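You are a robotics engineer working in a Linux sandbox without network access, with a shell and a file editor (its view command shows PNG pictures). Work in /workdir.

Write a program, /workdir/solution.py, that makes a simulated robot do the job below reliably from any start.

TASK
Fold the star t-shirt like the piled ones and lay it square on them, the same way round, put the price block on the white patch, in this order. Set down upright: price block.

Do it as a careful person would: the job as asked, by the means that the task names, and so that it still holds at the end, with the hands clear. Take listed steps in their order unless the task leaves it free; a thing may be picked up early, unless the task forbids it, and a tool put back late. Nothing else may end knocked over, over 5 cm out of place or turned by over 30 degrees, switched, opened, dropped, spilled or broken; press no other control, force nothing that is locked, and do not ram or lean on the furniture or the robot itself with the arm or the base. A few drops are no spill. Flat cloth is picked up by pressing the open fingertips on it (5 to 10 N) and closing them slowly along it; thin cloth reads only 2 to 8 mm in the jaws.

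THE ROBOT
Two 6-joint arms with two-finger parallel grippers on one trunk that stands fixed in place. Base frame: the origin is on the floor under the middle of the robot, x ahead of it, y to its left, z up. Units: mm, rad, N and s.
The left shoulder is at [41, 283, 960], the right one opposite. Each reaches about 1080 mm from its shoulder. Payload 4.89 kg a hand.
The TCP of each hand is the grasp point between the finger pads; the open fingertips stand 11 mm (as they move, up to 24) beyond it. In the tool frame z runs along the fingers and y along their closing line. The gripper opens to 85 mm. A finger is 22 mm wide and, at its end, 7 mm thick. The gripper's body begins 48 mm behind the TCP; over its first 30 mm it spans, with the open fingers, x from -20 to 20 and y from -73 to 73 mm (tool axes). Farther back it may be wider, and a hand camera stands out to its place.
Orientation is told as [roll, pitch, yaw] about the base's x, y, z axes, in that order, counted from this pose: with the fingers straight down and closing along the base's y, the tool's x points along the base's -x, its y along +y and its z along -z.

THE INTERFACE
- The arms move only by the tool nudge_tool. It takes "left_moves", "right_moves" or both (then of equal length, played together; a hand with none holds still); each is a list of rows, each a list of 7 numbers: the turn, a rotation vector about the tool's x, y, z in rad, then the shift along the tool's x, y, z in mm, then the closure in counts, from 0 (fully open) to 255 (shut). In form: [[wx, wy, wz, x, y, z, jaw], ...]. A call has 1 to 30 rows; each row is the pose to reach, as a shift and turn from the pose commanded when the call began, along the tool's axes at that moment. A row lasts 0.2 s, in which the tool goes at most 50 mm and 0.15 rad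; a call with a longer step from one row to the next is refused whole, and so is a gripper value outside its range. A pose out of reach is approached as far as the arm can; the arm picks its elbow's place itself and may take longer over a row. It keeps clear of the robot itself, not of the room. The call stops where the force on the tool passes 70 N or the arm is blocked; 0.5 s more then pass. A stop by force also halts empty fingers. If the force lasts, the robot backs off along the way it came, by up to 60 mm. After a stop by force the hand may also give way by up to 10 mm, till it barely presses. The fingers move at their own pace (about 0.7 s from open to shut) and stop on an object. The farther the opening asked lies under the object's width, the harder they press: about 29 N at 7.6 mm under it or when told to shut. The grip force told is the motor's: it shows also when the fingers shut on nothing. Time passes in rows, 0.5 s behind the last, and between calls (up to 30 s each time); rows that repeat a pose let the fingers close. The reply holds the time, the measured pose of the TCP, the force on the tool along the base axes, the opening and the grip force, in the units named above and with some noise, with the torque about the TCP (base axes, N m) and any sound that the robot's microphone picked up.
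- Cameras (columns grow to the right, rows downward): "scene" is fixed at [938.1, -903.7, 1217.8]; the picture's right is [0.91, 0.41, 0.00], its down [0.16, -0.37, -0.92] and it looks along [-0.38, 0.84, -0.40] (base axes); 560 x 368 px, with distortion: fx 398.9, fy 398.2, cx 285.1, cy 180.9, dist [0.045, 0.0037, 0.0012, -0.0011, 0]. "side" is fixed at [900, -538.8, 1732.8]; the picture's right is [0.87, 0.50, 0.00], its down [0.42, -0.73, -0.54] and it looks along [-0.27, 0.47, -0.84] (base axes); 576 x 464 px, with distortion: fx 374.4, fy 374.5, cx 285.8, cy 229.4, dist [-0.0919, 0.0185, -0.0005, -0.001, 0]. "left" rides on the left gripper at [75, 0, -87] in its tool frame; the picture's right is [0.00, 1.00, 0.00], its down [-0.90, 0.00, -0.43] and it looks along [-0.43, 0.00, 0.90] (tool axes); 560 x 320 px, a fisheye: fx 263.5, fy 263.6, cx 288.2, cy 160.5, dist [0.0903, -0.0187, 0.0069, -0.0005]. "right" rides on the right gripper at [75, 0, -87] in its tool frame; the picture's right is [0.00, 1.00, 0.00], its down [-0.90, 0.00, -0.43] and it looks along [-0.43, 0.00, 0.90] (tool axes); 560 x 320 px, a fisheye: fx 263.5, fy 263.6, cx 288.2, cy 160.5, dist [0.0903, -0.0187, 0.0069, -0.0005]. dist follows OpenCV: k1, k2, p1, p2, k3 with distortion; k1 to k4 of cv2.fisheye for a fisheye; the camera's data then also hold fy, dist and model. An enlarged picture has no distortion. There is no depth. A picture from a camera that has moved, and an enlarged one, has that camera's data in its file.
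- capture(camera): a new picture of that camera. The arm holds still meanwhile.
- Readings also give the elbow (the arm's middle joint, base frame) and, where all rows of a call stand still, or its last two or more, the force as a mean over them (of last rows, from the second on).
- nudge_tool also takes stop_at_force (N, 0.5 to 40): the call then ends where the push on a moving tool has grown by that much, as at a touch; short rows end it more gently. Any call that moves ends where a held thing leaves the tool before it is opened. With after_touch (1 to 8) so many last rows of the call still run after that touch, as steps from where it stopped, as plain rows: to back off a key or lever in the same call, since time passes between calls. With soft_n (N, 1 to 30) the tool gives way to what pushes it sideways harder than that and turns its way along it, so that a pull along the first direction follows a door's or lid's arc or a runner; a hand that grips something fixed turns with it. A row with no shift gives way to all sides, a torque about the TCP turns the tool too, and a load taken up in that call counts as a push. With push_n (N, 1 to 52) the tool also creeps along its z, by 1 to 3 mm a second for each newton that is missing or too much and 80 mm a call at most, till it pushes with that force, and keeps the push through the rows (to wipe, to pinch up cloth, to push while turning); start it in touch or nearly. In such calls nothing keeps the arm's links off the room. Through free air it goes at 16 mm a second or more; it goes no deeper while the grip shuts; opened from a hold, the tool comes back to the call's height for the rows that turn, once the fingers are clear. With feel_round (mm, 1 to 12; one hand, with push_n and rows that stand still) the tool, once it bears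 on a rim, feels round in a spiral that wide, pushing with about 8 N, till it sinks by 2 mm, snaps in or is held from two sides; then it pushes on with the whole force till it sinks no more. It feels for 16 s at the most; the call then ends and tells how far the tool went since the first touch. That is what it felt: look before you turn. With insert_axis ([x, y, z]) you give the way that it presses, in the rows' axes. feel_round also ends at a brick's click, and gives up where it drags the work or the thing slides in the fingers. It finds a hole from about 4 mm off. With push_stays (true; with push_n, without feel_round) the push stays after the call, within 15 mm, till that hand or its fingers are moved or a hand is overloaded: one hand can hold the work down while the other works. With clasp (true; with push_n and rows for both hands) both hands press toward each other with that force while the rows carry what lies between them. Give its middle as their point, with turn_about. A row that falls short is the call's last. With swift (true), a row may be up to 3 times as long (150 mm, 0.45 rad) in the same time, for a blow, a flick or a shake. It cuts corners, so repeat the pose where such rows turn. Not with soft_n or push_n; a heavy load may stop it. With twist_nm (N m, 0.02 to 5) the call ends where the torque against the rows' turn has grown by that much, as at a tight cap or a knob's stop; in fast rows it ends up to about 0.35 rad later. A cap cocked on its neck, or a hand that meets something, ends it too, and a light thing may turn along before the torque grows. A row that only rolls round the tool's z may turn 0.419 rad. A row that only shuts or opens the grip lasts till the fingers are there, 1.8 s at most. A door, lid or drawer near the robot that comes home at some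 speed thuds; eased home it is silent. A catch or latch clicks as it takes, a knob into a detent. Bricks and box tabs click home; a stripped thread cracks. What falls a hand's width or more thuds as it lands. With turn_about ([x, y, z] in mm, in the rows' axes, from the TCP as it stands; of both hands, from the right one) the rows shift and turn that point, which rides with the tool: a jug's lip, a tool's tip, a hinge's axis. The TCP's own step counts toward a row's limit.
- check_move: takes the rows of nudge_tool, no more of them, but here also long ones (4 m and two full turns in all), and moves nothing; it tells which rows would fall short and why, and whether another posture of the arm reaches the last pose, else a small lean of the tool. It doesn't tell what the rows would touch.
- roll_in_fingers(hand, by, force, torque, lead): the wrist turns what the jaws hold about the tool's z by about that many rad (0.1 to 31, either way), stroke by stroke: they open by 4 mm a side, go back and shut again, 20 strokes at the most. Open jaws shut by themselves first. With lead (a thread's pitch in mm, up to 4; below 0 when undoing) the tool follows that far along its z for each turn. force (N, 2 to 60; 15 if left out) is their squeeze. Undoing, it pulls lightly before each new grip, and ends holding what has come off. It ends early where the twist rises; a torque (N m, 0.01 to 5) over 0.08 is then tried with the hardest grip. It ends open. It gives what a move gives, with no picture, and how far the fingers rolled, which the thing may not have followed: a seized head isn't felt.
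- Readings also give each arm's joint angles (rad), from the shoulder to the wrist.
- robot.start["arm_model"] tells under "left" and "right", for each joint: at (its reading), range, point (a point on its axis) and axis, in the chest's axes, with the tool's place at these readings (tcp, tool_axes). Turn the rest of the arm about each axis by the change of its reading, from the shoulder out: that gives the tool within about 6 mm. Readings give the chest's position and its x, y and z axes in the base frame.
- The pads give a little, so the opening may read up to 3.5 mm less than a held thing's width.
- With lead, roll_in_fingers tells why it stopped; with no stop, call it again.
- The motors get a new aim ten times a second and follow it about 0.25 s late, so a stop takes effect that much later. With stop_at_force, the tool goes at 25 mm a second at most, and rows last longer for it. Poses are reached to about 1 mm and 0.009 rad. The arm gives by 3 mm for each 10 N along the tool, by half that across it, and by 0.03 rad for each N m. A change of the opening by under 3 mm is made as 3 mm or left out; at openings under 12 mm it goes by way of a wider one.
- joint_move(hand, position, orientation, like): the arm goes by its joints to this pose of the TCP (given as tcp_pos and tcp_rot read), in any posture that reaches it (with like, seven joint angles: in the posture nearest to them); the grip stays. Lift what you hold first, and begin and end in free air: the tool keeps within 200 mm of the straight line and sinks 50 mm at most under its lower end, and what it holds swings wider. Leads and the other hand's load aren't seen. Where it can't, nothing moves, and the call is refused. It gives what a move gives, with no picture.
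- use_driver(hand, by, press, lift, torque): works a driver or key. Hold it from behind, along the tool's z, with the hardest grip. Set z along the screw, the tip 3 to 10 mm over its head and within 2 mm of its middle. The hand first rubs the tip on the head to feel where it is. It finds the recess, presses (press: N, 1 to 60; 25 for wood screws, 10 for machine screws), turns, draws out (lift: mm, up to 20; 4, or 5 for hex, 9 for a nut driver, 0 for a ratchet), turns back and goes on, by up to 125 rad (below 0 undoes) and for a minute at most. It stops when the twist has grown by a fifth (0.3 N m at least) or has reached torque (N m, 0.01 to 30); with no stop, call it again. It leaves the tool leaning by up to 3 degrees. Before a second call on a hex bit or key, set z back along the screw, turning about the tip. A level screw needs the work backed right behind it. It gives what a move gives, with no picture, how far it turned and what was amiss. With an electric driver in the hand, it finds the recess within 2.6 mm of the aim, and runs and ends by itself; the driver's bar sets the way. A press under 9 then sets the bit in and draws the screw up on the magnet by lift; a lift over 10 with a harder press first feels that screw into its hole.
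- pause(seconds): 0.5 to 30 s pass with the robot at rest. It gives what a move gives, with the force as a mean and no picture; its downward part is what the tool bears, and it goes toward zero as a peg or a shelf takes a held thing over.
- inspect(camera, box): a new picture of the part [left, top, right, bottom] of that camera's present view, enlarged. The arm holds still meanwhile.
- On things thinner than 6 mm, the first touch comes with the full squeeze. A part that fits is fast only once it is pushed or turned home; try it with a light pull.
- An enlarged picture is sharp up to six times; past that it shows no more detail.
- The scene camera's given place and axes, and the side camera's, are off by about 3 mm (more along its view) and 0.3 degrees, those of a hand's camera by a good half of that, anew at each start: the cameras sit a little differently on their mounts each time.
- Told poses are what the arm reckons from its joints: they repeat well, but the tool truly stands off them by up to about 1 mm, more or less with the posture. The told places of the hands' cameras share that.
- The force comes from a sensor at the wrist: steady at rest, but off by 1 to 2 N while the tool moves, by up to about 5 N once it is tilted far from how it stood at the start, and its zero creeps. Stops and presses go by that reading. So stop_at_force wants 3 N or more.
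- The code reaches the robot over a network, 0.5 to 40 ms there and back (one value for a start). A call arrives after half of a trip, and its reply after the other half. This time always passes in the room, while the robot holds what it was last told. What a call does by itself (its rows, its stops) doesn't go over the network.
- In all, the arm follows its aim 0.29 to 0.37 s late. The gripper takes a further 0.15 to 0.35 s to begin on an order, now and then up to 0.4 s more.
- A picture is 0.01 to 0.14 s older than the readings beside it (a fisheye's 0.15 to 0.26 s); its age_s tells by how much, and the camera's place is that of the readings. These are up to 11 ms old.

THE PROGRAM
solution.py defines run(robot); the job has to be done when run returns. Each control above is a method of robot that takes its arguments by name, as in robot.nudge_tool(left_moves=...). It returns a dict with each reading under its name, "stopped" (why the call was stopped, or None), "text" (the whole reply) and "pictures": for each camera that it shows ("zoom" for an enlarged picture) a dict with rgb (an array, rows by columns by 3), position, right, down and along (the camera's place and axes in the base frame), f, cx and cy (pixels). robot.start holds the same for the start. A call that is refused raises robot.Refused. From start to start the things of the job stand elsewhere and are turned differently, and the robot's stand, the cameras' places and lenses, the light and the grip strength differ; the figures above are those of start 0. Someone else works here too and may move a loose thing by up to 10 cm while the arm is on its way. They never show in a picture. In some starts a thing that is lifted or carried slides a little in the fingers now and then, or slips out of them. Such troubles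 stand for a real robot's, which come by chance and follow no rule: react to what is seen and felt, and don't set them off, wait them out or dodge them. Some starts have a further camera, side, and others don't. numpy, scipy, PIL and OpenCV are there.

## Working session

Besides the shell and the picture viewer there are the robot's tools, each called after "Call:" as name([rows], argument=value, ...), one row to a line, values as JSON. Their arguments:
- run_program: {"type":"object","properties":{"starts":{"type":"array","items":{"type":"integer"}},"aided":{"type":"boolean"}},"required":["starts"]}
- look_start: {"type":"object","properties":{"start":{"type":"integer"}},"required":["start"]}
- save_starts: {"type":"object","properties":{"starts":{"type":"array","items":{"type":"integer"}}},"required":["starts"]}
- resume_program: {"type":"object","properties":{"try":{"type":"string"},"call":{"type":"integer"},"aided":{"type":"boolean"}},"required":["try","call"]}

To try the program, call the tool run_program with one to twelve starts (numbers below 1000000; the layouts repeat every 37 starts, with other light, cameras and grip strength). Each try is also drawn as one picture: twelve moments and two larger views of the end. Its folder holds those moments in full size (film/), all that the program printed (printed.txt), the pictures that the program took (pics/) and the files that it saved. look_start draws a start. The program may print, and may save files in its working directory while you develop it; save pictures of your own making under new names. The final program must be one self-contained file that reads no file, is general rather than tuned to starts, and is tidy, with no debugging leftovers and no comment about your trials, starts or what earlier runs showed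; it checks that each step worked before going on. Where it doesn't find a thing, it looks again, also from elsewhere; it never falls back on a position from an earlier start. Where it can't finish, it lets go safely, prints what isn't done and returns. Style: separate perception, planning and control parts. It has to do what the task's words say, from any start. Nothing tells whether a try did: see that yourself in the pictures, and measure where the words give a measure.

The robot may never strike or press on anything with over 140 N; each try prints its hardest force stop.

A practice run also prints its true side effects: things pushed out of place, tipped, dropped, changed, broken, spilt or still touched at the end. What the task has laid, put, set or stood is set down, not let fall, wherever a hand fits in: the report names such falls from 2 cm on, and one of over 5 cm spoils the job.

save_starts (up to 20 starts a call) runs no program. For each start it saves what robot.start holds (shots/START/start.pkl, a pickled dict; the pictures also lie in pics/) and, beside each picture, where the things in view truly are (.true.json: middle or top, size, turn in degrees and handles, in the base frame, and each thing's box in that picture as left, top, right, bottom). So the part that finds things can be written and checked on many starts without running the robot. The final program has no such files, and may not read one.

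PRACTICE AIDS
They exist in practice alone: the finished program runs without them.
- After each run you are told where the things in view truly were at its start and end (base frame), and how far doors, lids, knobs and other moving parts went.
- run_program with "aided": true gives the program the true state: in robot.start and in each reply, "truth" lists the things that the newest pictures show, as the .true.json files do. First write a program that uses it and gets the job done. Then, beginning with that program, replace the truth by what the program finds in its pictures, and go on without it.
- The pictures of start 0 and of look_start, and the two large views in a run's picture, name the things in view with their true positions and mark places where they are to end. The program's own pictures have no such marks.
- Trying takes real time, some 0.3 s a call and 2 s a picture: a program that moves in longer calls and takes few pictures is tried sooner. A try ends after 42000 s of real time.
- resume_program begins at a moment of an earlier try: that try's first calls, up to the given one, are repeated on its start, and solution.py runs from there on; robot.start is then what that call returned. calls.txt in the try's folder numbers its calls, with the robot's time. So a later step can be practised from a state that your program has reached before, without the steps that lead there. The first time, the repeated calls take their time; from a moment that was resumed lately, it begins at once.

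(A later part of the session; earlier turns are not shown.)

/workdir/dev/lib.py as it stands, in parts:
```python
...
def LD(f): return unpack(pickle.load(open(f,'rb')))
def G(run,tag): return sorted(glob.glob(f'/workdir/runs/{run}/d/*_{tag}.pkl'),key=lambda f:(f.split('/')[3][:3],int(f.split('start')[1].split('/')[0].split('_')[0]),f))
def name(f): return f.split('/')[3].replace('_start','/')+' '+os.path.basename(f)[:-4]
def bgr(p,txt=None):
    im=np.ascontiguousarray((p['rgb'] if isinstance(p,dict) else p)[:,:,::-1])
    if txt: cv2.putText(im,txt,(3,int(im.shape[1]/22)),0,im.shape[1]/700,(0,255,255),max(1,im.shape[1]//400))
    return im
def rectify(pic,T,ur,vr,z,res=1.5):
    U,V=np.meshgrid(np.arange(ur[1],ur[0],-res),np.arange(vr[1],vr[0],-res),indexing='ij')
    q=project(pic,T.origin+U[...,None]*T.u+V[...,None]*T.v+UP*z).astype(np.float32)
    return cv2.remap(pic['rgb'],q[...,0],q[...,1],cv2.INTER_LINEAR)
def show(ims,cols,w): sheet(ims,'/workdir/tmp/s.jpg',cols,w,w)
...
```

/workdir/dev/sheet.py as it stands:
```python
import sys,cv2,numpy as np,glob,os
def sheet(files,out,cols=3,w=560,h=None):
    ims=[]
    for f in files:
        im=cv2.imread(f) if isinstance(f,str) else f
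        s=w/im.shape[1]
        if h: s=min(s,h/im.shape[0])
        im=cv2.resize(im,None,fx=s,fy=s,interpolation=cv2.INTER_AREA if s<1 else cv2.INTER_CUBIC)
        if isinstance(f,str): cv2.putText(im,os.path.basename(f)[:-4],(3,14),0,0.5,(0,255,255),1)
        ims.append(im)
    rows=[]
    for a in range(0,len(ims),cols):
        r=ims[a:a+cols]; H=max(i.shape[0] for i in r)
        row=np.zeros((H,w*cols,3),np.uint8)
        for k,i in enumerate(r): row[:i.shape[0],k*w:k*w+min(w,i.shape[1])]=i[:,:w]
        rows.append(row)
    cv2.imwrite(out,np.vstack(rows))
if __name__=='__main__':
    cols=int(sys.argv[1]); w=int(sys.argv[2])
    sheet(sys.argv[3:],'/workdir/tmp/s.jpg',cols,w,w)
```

View /workdir/tmp/strip.jpg

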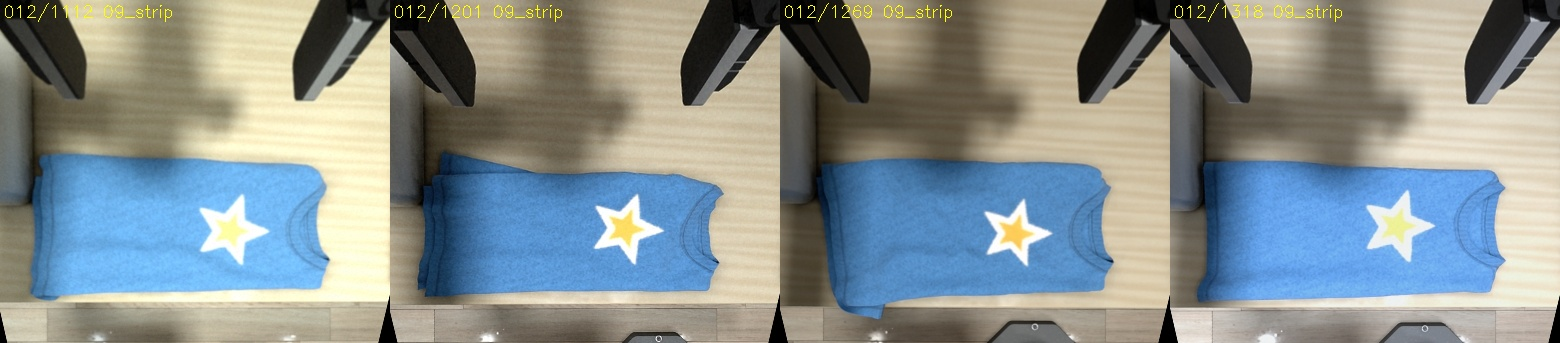

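View /workdir/tmp/C.jpg

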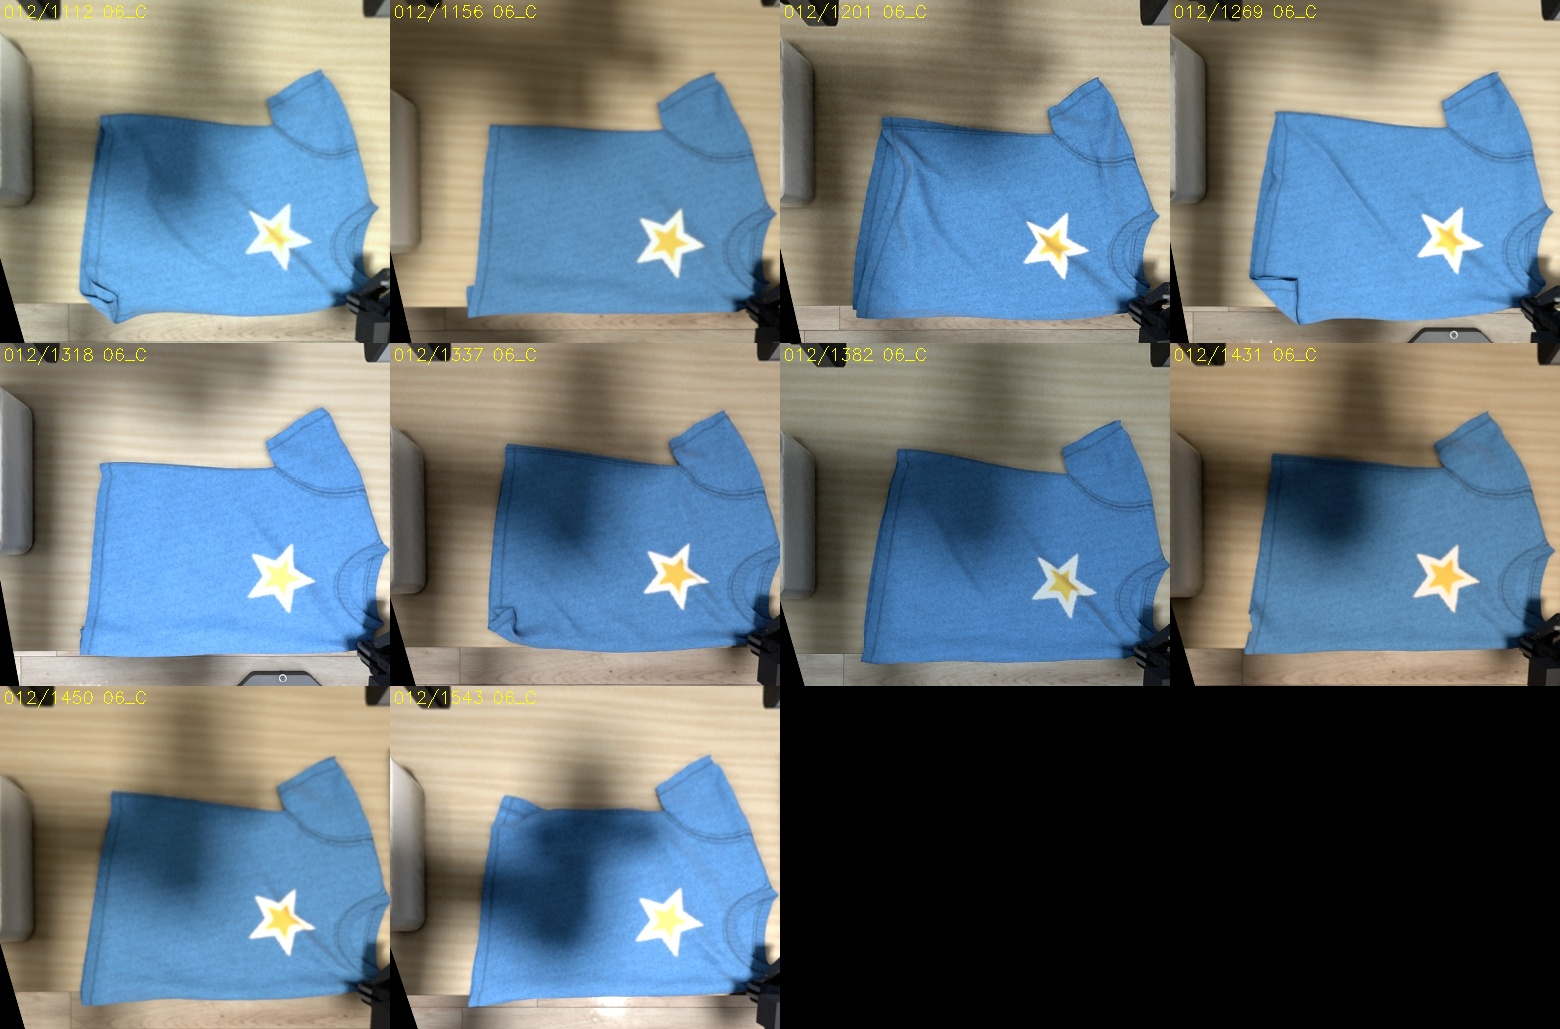

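```bash
cd /workdir; cat dev/p3_top.py dev/lib.py dev/tops.py dev/build.sh; cat dev/edges.json; ls runs/012_start1112 runs/012_start1112/d
```

```text
# One half of the flat shirt's outline, from the middle of the neck round to the middle of the hem,
# as (towards the collar, across), counted from midway between the collar's tips.
HALF_OUTLINE = [(-13, 0), (-10, 28), (0, 54), (-15, 73), (-25, 100), (-51, 155), (-68, 185), (-113, 253),
                (-198, 201), (-187, 163), (-440, 159), (-440, 0)]
NECK, COLLAR_TIP, SHOULDER, SLEEVE_TIP, ARMPIT, HEM_CORNER, HEM = 0, 2, 4, 7, 9, 10, 11
OUTLINE_STEP = 3.0


def resample(line, step=OUTLINE_STEP):
    """Evenly spaced points along a line of complex points."""
    run = np.r_[0, np.cumsum(np.abs(np.diff(line)))]
    at = np.arange(0, run[-1], step)
    return np.interp(at, run, line.real) + 1j * np.interp(at, run, line.imag)


def outline(first, last):
    """A stretch of the shirt's outline between two corners; those on its right side count below zero."""
    half = np.array([complex(*p) for p in HALF_OUTLINE])
    return resample(np.r_[half[:0:-1].conj(), half][HEM + first:HEM + last + 1])


def blueness(rgb):
    rgb = cv2.GaussianBlur(rgb.astype(np.float32), (0, 0), 1.0)
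    return (rgb[..., 2] - rgb[..., 0]) / (rgb[..., 2] + rgb[..., 0] + 20)


class TopView:
    """A picture redrawn to scale on a level; rows run along a frame's u, columns along its v."""

    def __init__(self, pic, frame, u_range, v_range, z, step=1.5):
        self.frame, self.z, self.step = frame, z, step
        self.u, self.v = np.meshgrid(np.arange(*u_range, step), np.arange(*v_range, step), indexing="ij")
        pixels = project(pic, frame.point(self.u[..., None], self.v[..., None], z)).astype(np.float32)
        self.rgb = cv2.remap(pic["rgb"], pixels[..., 0], pixels[..., 1], cv2.INTER_LINEAR)
        self.seen = ((pixels >= 0) & (pixels <= np.array(pic["rgb"].shape[1::-1]) - 1)).all(-1)

    def sample(self, image, points):
        """An image's values at complex points (u + iv)."""
        cells = [(points.real - self.u[0, 0]) / self.step, (points.imag - self.v[0, 0]) / self.step]
        return ndimage.map_coordinates(image, cells, order=1, mode="nearest")


class Silhouette:
    """The largest patch of a mask in a top view."""

    def __init__(self, view, mask):
        labels, count = ndimage.label(ndimage.binary_opening(mask, iterations=2))
        if not count:
            raise Trouble("the shirt is not in view")
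        self.view = view
        self.mask = ndimage.binary_fill_holes(labels == np.bincount(labels.ravel())[1:].argmax() + 1)
        self.area = self.mask.sum() * view.step**2
        inner, outer = (ndimage.distance_transform_edt(m) for m in (self.mask, ~self.mask))
        self.depth = ndimage.gaussian_filter(inner - outer, 0.8) * view.step
        cells = max(cv2.findContours(self.mask.astype(np.uint8), cv2.RETR_EXTERNAL, cv2.CHAIN_APPROX_NONE)[0], key=len)
        rim = (view.u + 1j * view.v)[cells[:, 0, 1], cells[:, 0, 0]]
        rim = ndimage.gaussian_filter1d(rim, 1.5, mode="wrap")
        self.rim = resample(rim if np.sum((rim.conj() * np.roll(rim, -1)).imag) > 0 else rim[::-1])

    def fit(self, shape, about=0.0, within=np.pi):
        """The frame in which a stretch of outline lies best on the rim, and the share of it that does.

        The frame's bearing is sought within that much of the bearing about."""
        middle = shape.mean()
        stretches = self.rim[(np.arange(len(self.rim))[:, None] + np.arange(len(shape))) % len(self.rim)]
        centres = stretches.mean(1)
        angles = np.angle(stretches @ (shape - middle).conj())

        def gaps(x):
            return self.view.sample(self.depth, x[0] + 1j * x[1] + np.exp(1j * x[2]) * (shape - middle))

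        guesses = np.stack([centres.real, centres.imag, angles])
        cost = np.minimum(np.abs(gaps(guesses[..., None])), 15).mean(1)
        cost += 15 * (np.abs(wrap(angles + self.view.frame.angle - about)) > within)
        lows = np.flatnonzero(cost == ndimage.minimum_filter1d(cost, 9, mode="wrap"))
        fits = [optimize.least_squares(gaps, guesses[:, i], loss="cauchy", f_scale=2.5, x_scale=[1, 1, 0.01])
                for i in lows[np.argsort(cost[lows])[:5]]]
        u, v, angle = (best := min(fits, key=lambda f: f.cost)).x
        origin = u + 1j * v - np.exp(1j * angle) * middle
        frame = self.view.frame
        return Frame(frame.point(origin.real, origin.imag), frame.angle + angle), np.mean(np.abs(best.fun) < 5)

    def rim_in(self, frame):
        return frame.local(self.view.frame.point(self.rim.real[:, None], self.rim.imag[:, None]))
import pickle,glob,os,sys,json
import numpy as np,cv2
sys.path.insert(0,'/workdir/dev')
for f in('p1_geom.py','p2_cam.py'): exec(open('/workdir/dev/'+f).read())
from sheet import sheet
def unpack(x):
    if isinstance(x,dict):
        if set(x)=={'origin','angle'}: return Frame(x['origin'],x['angle'])
        return {k:(cv2.imdecode(np.frombuffer(v,np.uint8),1) if k=='rgb' else unpack(v)) for k,v in x.items()}
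    if isinstance(x,list): return [unpack(v) for v in x]
    return x
def LD(f): return unpack(pickle.load(open(f,'rb')))
def G(run,tag): return sorted(glob.glob(f'/workdir/runs/{run}/d/*_{tag}.pkl'),key=lambda f:(f.split('/')[3][:3],int(f.split('start')[1].split('/')[0].split('_')[0]),f))
def name(f): return f.split('/')[3].replace('_start','/')+' '+os.path.basename(f)[:-4]
def bgr(p,txt=None):
    im=np.ascontiguousarray((p['rgb'] if isinstance(p,dict) else p)[:,:,::-1])
    if txt: cv2.putText(im,txt,(3,int(im.shape[1]/22)),0,im.shape[1]/700,(0,255,255),max(1,im.shape[1]//400))
    return im
def rectify(pic,T,ur,vr,z,res=1.5):
    U,V=np.meshgrid(np.arange(ur[1],ur[0],-res),np.arange(vr[1],vr[0],-res),indexing='ij')
    q=project(pic,T.origin+U[...,None]*T.u+V[...,None]*T.v+UP*z).astype(np.float32)
    return cv2.remap(pic['rgb'],q[...,0],q[...,1],cv2.INTER_LINEAR)
def show(ims,cols,w): sheet(ims,'/workdir/tmp/s.jpg',cols,w,w)
def truth(i):
    th={}
    for f in glob.glob(f'/workdir/shots/{i%37}/pics/*.true.json'):
        for t in json.load(open(f))['things']: th[t['name']]=t
    return th
import sys; sys.path.insert(0,'/workdir/dev')
from lib import *
run,tag=sys.argv[1:3]; ims=[]
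ur,vr=eval(sys.argv[3]) if len(sys.argv)>3 else ((-110,400),(30,620))
for f in G(run+'*',tag):
    d=LD(f); ims.append(bgr(rectify(d['pics'][1],d['T'],ur,vr,float(sys.argv[4]) if len(sys.argv)>4 else 742,(vr[1]-vr[0])/390),name(f)))
show(ims,4,390)
#!/bin/bash
cd /workdir/dev; cat "$@" > ../solution.py; python3 -m py_compile ../solution.py && echo built
{"2":-56,"9":-64,"17":-65,"4":-51,"11":-60,"23":-58,"5":-53,"13":-66,"25":-53,"7":-59,"16":-55,"26":-58}
runs/012_start1112:
calls.txt
d
film
film.png
log.txt
pics
printed.txt
solution.py

runs/012_start1112/d:
01_hang.pkl
02_hang.pkl
03_hangD.pkl
04_diag.pkl
05_hangC.pkl
06_C.pkl
07_hangS.pkl
08_rev.pkl
09_strip.pkl
10_up.pkl
11_packet.pkl
12_over.pkl
13_laid.pkl
14_piled.pkl
15_end.pkl
```

```bash
cd /workdir; cat > tmp/v.py <<'E'
import sys; sys.path.insert(0,'/workdir/dev')
from lib import *
ims=[]
for s in (1112,1201,1269,1318):
  for tag in sys.argv[1:]:
    for f in G(f'012_start{s}',tag): ims.append(bgr(LD(f)['pics'][1],name(f)))
show(ims,len(sys.argv)-1,400)
E
python3 tmp/v.py hangS rev up over; cp tmp/s.jpg tmp/s1.jpg;  python3 dev/tops.py 012 packet "(-60,220),(120,450)" 748; cp tmp/s.jpg tmp/s2.jpg; grep -v '^   ' runs/012_start1318/log.txt
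```

```text
{'skew': 30, 'low': 1, 'grip': 2}
target 3 275.74
target 1 440.11
tight False 420.0 475.3 -1.5
diag [[172, 406], [241, 612], [-35, 465], [258, 147], [71, 225]] [2.0, 22.0, 7.0, 35.0] 0.75 top 59.0
fit 1.0 0.37 [65.6, 218.5] -135.2 [[-207.6, -58.1], [-401.7, -155.7], [-102.3, -245.8], [-86.1, 186.3], [-8.4, -0.8]]
shoulder [25.7, 312.7] -58
W 371.03
um 292
tight False 360.0 415.22 -2.4
C [[217, 553], [-36, 583], [63, 266], [289, 222], [38, 150]] [2.0, 2.0, 2.0, 7.0] 0.8 top 27.0
fit 0.96 0.71 [28.6, 127.9] [29.9, 128.3] -94.04 [[-437.4, 158.0], [-449.5, -96.5], [-140.2, 24.6], [-112.2, 253.1], [-22.8, 7.8]] R [-42.5, -79.8]
hem -446.52 [-33.7, 565.8]
W 387.06
ur 175
tight False 361.25 409.06 -2.18
strip [[103, 643], [-26, 651], [97, 329], [54, 337], [64, 225]] [2.0, 11.0, 6.0, 2.0] 0.54 top 24.0
strip size 447.7 ang -90.0 edges [[-89.0, 88.0], [-92.0, 91.0], [-96.0, 94.0], [-99.0, 102.0], [-101.0, 102.0]] truth [[-429.9, 50.5], [-437.9, -78.5], [-115.9, 44.5], [-123.9, 1.5], [-11.9, 11.5]] ue -25
roll end 294.98
packet [[104, 330], [-31, 338], [89, 262], [40, 302], [43, 235]] [1.0, 3.0, 15.0, 21.0] 0.28 top 36.0
packet size 208.74 ang 87.07 edges [[-106.0, 112.0], [-112.0, 105.0], [-106.0, 96.0]] truth [[-6.1, -49.9], [-5.0, 85.3], [-74.8, -38.4], [-37.3, 12.6], [-104.1, 6.2]]
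grip [array([-29.92510547, -80.21040584]), array([-29.92512555,  84.9445441 ])]
W 165.15 free 178.82 off 5.7
end at 64.82 64.82
piled [[69, 49], [69, -93], [-101, 141], [-162, 145], [-147, 132]] [59.0, 86.0, 17.0, 22.0] 0.4 top 90.0
piled [[-232.4, 94.1], [76.2, -104.3], [89.5, 87.5], [-106.6, 193.9]] [([730.0, -180.0, 779.0], -89.0), ([740.0, -177.0, 758.0], -92.0)] [730.0, -180.0, 779.0]
```

View /workdir/tmp/s1.jpg

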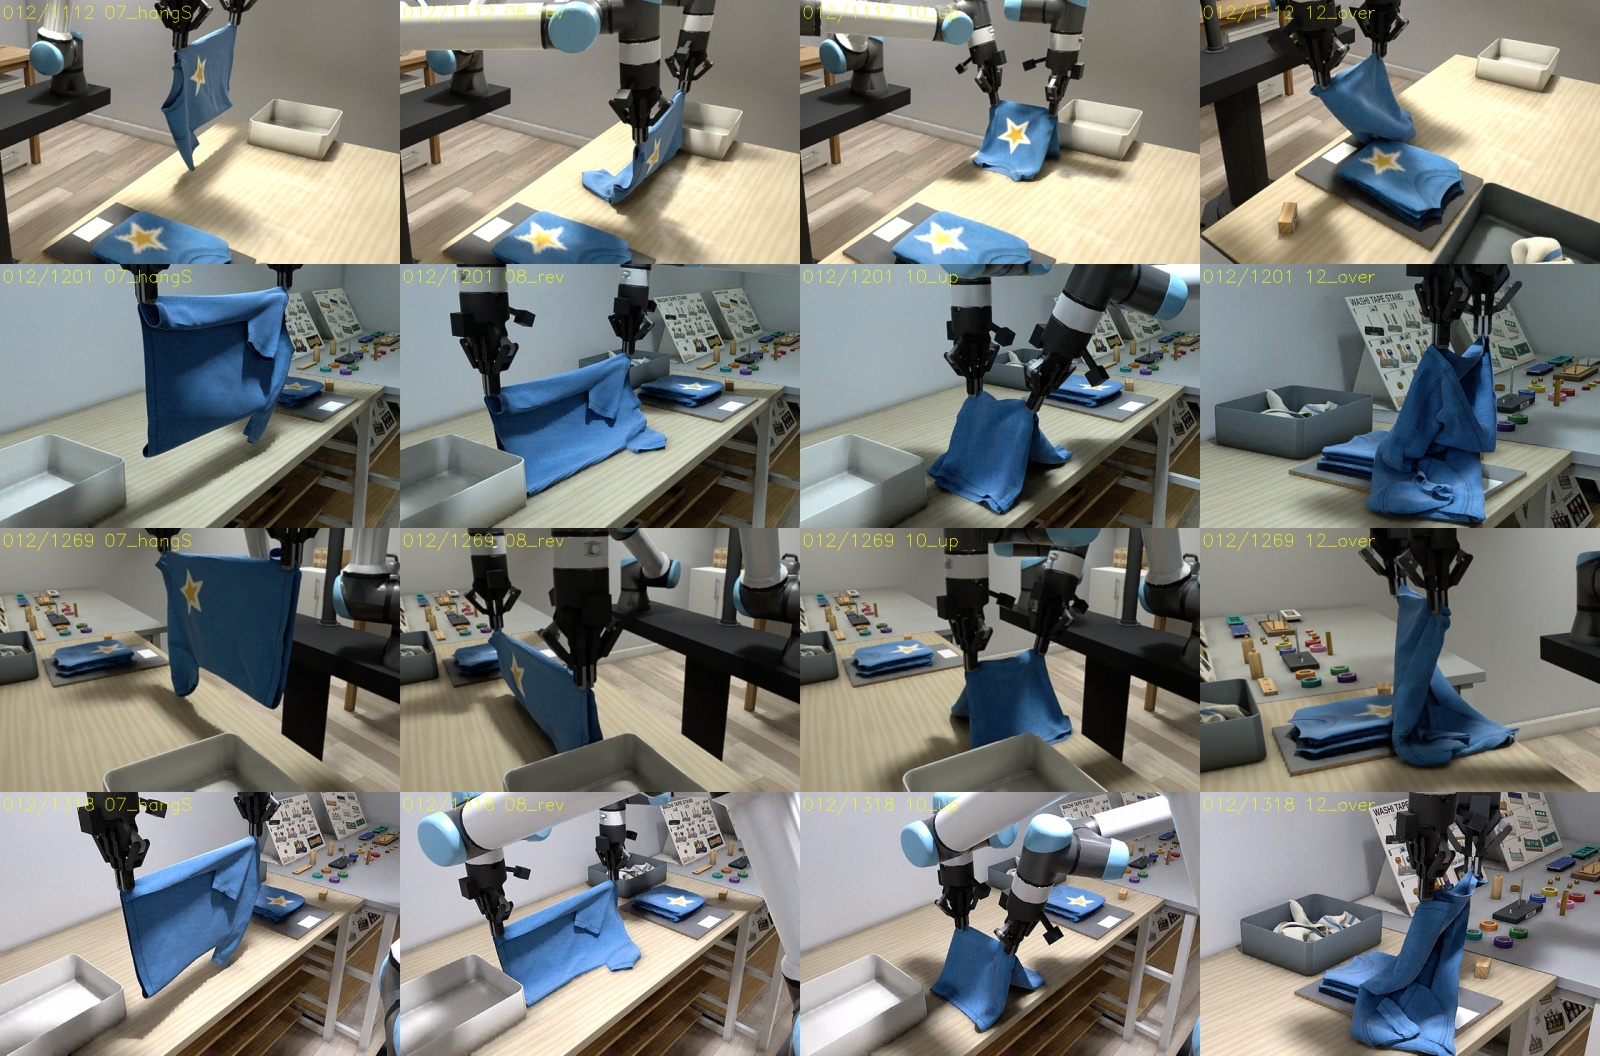

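View /workdir/start0/pics/000_side.png

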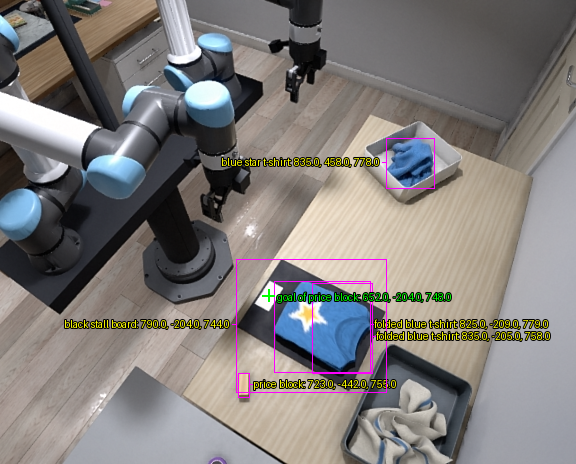

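```bash
cd /workdir; ls runs/011_start668/d; cat > tmp/v.py <<'E'
import sys; sys.path.insert(0,'/workdir/dev')
from lib import *
ims=[]
for f in G('011*','piled'):
    s=f.split('/')[3]
    for tag in ('over',):
        for g in G(s,tag): ims.append(bgr(LD(g)['pics'][1],name(g)))
    d=LD(f); ims.append(bgr(rectify(d['pics'][1],d['T'],(-150,150),(-200,200),800,1),name(f)))
show(ims,6,300)
E
python3 tmp/v.py; grep -h 'strip size\|strip \[' runs/011*/log.txt | cut -c1-200
```

```text
01_hang.pkl
02_hang.pkl
03_diag.pkl
04_hangC.pkl
05_C.pkl
06_hangS.pkl
07_rev.pkl
08_strip.pkl
09_over.pkl
10_piled.pkl
11_end.pkl
strip [[7, 521], [43, 559], [123, 251], [17, 225], [91, 160]] [2.0, 3.0, 5.0, 6.0] 0.44 top 36.0
strip size 438.31 ang -86.15 edges [[-84.0, 67.0], [-86.0, 77.0], [-60.0, 86.0], [-79.0, 87.0], [-59.0, 84.0]] truth [[-392.0, -54.7], [-427.5, -16.3], [-114.8, 42.9], [-96.0, -64.6], [-26.2, 4.8]] ue
strip [[101, 578], [41, 572], [128, 239], [6, 257], [77, 161]] [2.0, 2.0, 7.0, 5.0] 0.46 top 33.0
strip size 434.72 ang -92.19 edges [[-73.0, 89.0], [-66.0, 88.0], [-64.0, 90.0], [-80.0, 84.0], [-89.0, 89.0]] truth [[-427.2, 26.5], [-419.0, -33.2], [-89.5, 66.5], [-102.8, -56.1], [-9.6, 18.5]] ue 
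strip [[102, 537], [4, 480], [113, 209], [18, 212], [44, 155]] [1.0, 5.0, 12.0, 3.0] 0.41 top 56.0
strip size 420.21 ang -88.82 edges [[-94.0, 77.0], [-74.0, 86.0], [-35.0, 95.0], [-86.0, 86.0], [-41.0, 77.0]] truth [[-403.4, 50.2], [-348.4, -49.0], [-75.3, 54.4], [-80.2, -40.5], [-22.7, -15.7]] ue
strip [[64, 550], [-6, 564], [141, 253], [57, 227], [90, 156]] [2.0, 2.0, 7.0, 4.0] 0.47 top 29.0
strip size 451.05 ang -88.12 edges [[-90.0, 75.0], [-83.0, 81.0], [-76.0, 85.0], [-73.0, 90.0], [-85.0, 91.0]] truth [[-420.6, -10.9], [-436.9, -80.4], [-121.2, 56.3], [-98.0, -28.5], [-26.0, 2.1]] ue
strip [[127, 580], [30, 549], [128, 228], [49, 263], [76, 162]] [2.0, 2.0, 16.0, 5.0] 0.48 top 36.0
strip size 444.23 ang -89.79 edges [[-93.0, 76.0], [-80.0, 91.0], [-68.0, 92.0], [-86.0, 94.0], [-91.0, 91.0]] truth [[-443.3, 54.4], [-412.7, -42.7], [-91.3, 54.2], [-126.6, -24.7], [-25.5, 1.9]] ue 
strip [[102, 564], [-48, 549], [110, 257], [62, 237], [60, 162]] [2.0, 2.0, 9.0, 4.0] 0.52 top 32.0
strip size 436.14 ang -87.52 edges [[-96.0, 78.0], [-90.0, 91.0], [-82.0, 99.0], [-90.0, 104.0], [-106.0, 104.0]] truth [[-422.9, 55.2], [-414.4, -95.3], [-115.8, 50.0], [-97.9, 1.1], [-23.1, -4.1]] u
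strip [[91, 570], [42, 542], [133, 226], [11, 261], [97, 169]] [2.0, 12.0, 9.0, 1.0] 0.43 top 34.0
strip size 433.43 ang -89.75 edges [[-84.0, 74.0], [-79.0, 80.0], [-59.0, 83.0], [-73.0, 81.0], [-83.0, 75.0]] truth [[-418.6, 7.4], [-390.8, -41.7], [-74.4, 47.9], [-110.0, -73.9], [-17.6, 11.7]] ue 
strip [[106, 575], [-11, 567], [122, 242], [25, 287], [61, 164]] [2.0, 11.0, 12.0, 7.0] 0.51 top 30.0
strip size 440.17 ang -89.63 edges [[-94.0, 76.0], [-88.0, 90.0], [-80.0, 94.0], [-77.0, 93.0], [-94.0, 86.0]] truth [[-431.5, 47.0], [-424.3, -70.1], [-98.4, 60.9], [-144.1, -35.9], [-20.8, -0.6]] ue
strip [[118, 577], [33, 557], [131, 233], [53, 246], [82, 160]] [2.0, 2.0, 8.0, 2.0] 0.49 top 31.0
strip size 443.29 ang -89.73 edges [[-94.0, 77.0], [-81.0, 87.0], [-71.0, 91.0], [-87.0, 94.0], [-93.0, 93.0]] truth [[-438.3, 41.9], [-418.7, -43.2], [-94.2, 53.3], [-107.6, -24.7], [-21.4, 3.9]] ue 
strip [[110, 570], [7, 512], [117, 239], [50, 253], [61, 160]] [2.0, 11.0, 15.0, 6.0] 0.51 top 36.0
strip size 428.09 ang -88.37 edges [[-101.0, 80.0], [-89.0, 89.0], [-73.0, 94.0], [-91.0, 101.0], [-91.0, 101.0]] truth [[-423.2, 52.1], [-368.1, -52.5], [-92.1, 49.7], [-108.0, -16.9], [-14.7, -8.5]]
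```

View /workdir/tmp/s.jpg

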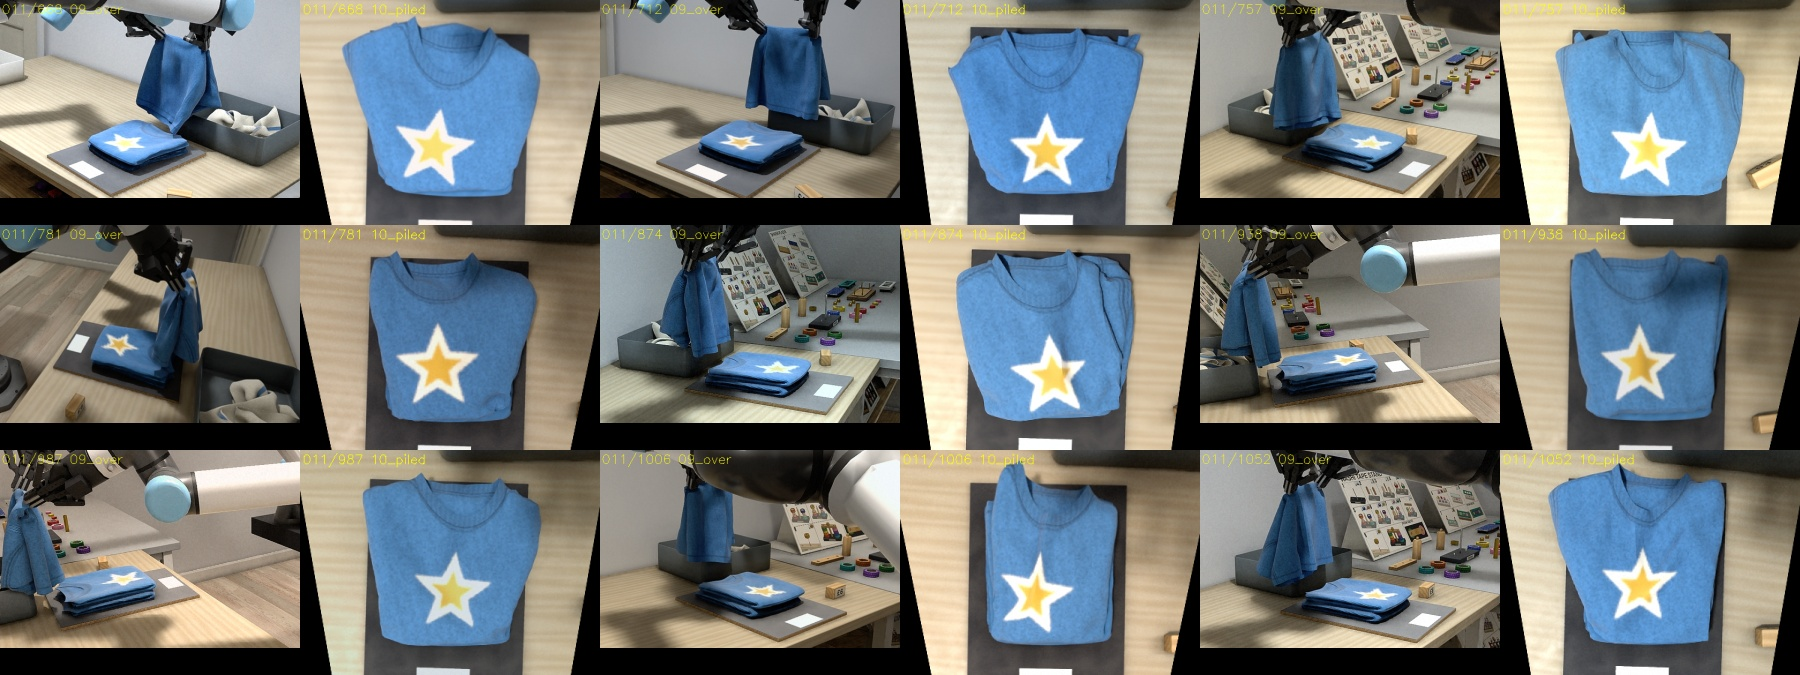

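```bash
cd /workdir; cut -c1-220 runs/012_start1225/log.txt | sed -n 8,60p; cat > tmp/v.py <<'E'
import sys; sys.path.insert(0,'/workdir/dev')
from lib import *
ims=[]
for f in G('012_start1225','hang'):
    d=LD(f)
    for p in d['pics'][:2]: ims.append(bgr(p,name(f)))
show(ims,4,400)
E
python3 tmp/v.py
```

```text
   t=19.1 r=410 n=7 r:[621, 11, 1001] F[-0.9, 2.2, -2.3] gap 85.2/0.1 
   truth [[790, 1, 1009], [821, 33, 1101], [875, -41, 1078], [762, 62, 925]] [928.0, 5.0, 1079.0] 0.12
target 3 273.78
   t=22.1 r=482 n=12 r:[758, 60, 940] F[-1.8, 3.6, -2.6] gap 2.8/19.8 
   t=24.8 r=558 n=6 l:[792, 144, 1175] F[-1.2, -0.8, -1.4] gap 6.8/11.4 r:[792, -89, 1175] F[-1.9, 3.1, -2.2] gap 2.8/20.1 
   t=27.0 r=610 n=3 l:[792, 144, 1176] F[-0.8, -0.3, -1.2] gap 85.2/0.0 
   t=29.0 r=643 n=6 l:[596, 286, 1176] F[-0.9, -0.3, -0.9] gap 85.2/0.1 r:[790, 16, 1328] F[-2.4, 3.5, -3.2] gap 2.8/19.8 
   t=31.3 r=679 n=7 l:[704, 185, 948] F[-0.9, -0.1, 0.5] gap 85.2/0.1 
   truth [[873, 42, 1052], [755, 55, 878], [805, 80, 903], [795, 20, 1315]] [872.0, 13.0, 1129.0] 0.12
   t=33.3 r=713 n=7 l:[620, 34, 948] F[-0.9, 0.0, -1.2] gap 85.2/0.1 
   truth [[872, 39, 1051], [752, 49, 877], [804, 73, 902], [795, 20, 1315]] [873.0, 13.0, 1129.0] 0.12
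target 1 440.53
   t=36.4 r=768 n=12 l:[748, 51, 892] F[-1.1, 1.1, -0.6] gap 0.0/16.4 
   t=37.8 r=790 n=4 l:[650, 103, 923] F[-0.6, 0.7, -0.7] gap 70.0/0.0 
   t=39.4 r=812 n=4 l:[704, 186, 949] F[-0.9, 0.2, 0.0] gap 85.2/0.1 
   truth [[870, 37, 1051], [753, 45, 876], [801, 76, 902], [795, 20, 1315]] [870.0, 11.0, 1128.0] 0.12
   t=41.4 r=841 n=7 l:[620, 34, 949] F[-0.8, 0.6, -1.0] gap 85.2/0.0 
   truth [[871, 38, 1051], [757, 45, 876], [803, 76, 902], [795, 19, 1314]] [871.0, 11.0, 1128.0] 0.11
target 1 440.84
   t=46.3 r=908 n=12 l:[753, 48, 891] F[-0.9, -0.1, -0.9] gap 0.0/14.3 
   t=47.7 r=927 n=4 l:[654, 99, 922] F[-0.7, 0.2, -0.7] gap 70.8/0.1 
   t=50.0 r=957 n=4 l:[703, 185, 949] F[-0.4, 0.1, -0.1] gap 85.2/0.0 
   truth [[871, 37, 1051], [760, 43, 875], [802, 78, 902], [795, 19, 1314]] [871.0, 12.0, 1128.0] 0.11
   t=52.0 r=984 n=7 l:[620, 34, 949] F[-0.7, 0.2, -1.6] gap 85.2/0.1 
   truth [[870, 38, 1051], [758, 42, 875], [801, 77, 902], [795, 19, 1314]] [871.0, 12.0, 1128.0] 0.11
target 1 441.58
   t=55.7 r=1037 n=12 l:[753, 44, 890] F[-1.6, 0.5, -1.0] gap 0.0/16.5 
   t=57.1 r=1056 n=4 l:[655, 95, 921] F[-1.1, 0.9, -1.5] gap 70.4/0.0 
Traceback (most recent call last):
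  File "solution.py", line 465, in run
    try: work(Rig(robot))
         ~~~~^^^^^^^^^^^^
  File "solution.py", line 568, in work
    u=to_diag(rig,th,T); W=440
  File "solution.py", line 537, in to_diag
    regrasp(rig,'right',spot,450)
    ~~~~~~~^^^^^^^^^^^^^^^^^^^^^^
  File "solution.py", line 519, in regrasp
    raise Trouble('missed')
<run_path>.Trouble: missed
```

View /workdir/tmp/s.jpg

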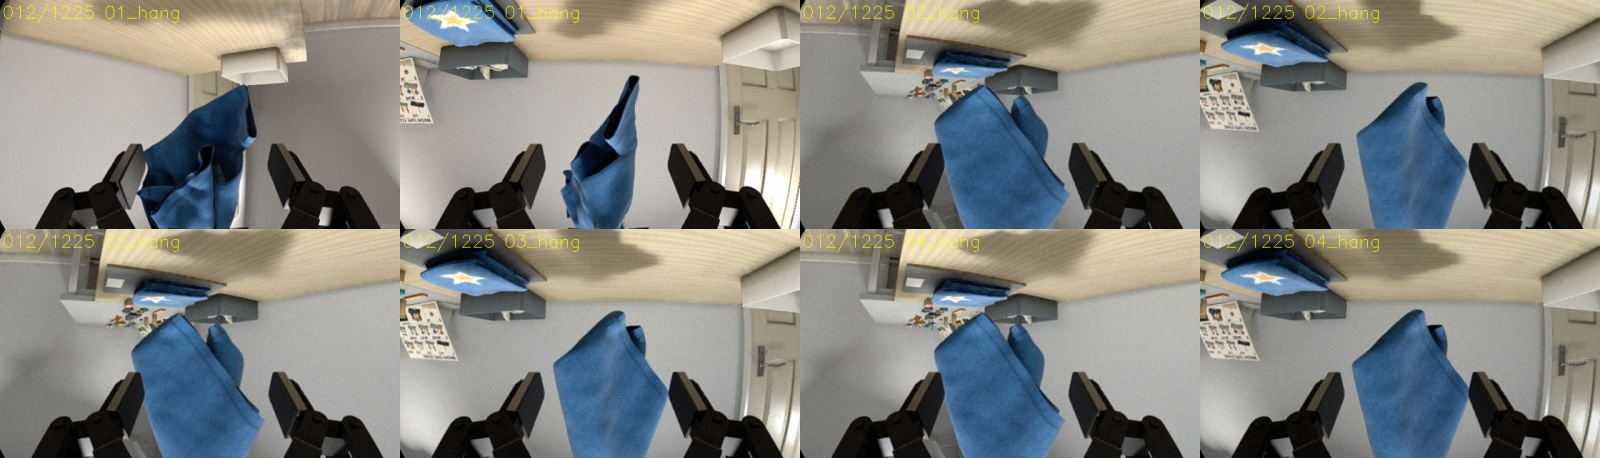

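```bash
cd /workdir; cat > tmp/v.py <<'E'
import sys; sys.path.insert(0,'/workdir/dev')
from lib import *
ims=[]
for s in (1318,1156,1201,1431,1269,1112,1450,1382):
    for tag in('hangD','hangC'):
      for f in G(f'012_start{s}',tag): ims.append(bgr(LD(f)['pics'][1],name(f)))
show(ims,4,480)
E
python3 tmp/v.py; grep -B1 -A12 '^um' runs/012_start1318/log.txt | cut -c1-200
```

```text
W 371.03
um 292
   t=72.8 r=1380 n=15 l:[836, 390, 1110] F[1.1, -1.5, -0.1] gap 3.1/2.4 r:[839, 22, 1105] F[2.9, -0.1, -0.4] gap 4.3/2.9 
   t=75.7 r=1419 n=11 l:[836, 445, 1110] F[1.0, -3.9, -0.3] gap 4.1/4.1 
tight False 360.0 415.22 -2.4
   truth [[864, 429, 849], [841, 445, 1084], [837, 127, 965], [882, 106, 758]] [848.0, 14.0, 996.0] 0.11
   t=79.3 r=1473 n=14 l:[505, 415, 786] F[1.4, -2.2, 0.5] gap 3.6/3.8 r:[506, 0, 782] F[1.9, 1.7, 0.2] gap 4.1/2.7 
   t=81.8 r=1503 n=6 l:[490, 415, 872] F[0.4, -0.8, 0.2] gap 44.9/0.1 
   t=84.8 r=1544 n=11 l:[717, 211, 1201] F[-0.3, 0.2, 0.5] gap 85.2/0.1 
C [[217, 553], [-36, 583], [63, 266], [289, 222], [38, 150]] [2.0, 2.0, 2.0, 7.0] 0.8 top 27.0
fit 0.96 0.71 [28.6, 127.9] [29.9, 128.3] -94.04 [[-437.4, 158.0], [-449.5, -96.5], [-140.2, 24.6], [-112.2, 253.1], [-22.8, 7.8]] R [-42.5, -79.8]
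hem -446.52 [-33.7, 565.8]
   t=87.9 r=1598 n=11 l:[525, 392, 834] F[0.2, 0.0, 1.1] gap 30.5/0.0 
   t=89.2 r=1617 n=3 l:[524, 393, 766] F[-0.9, -0.4, 6.0] gap 30.5/0.4 
```

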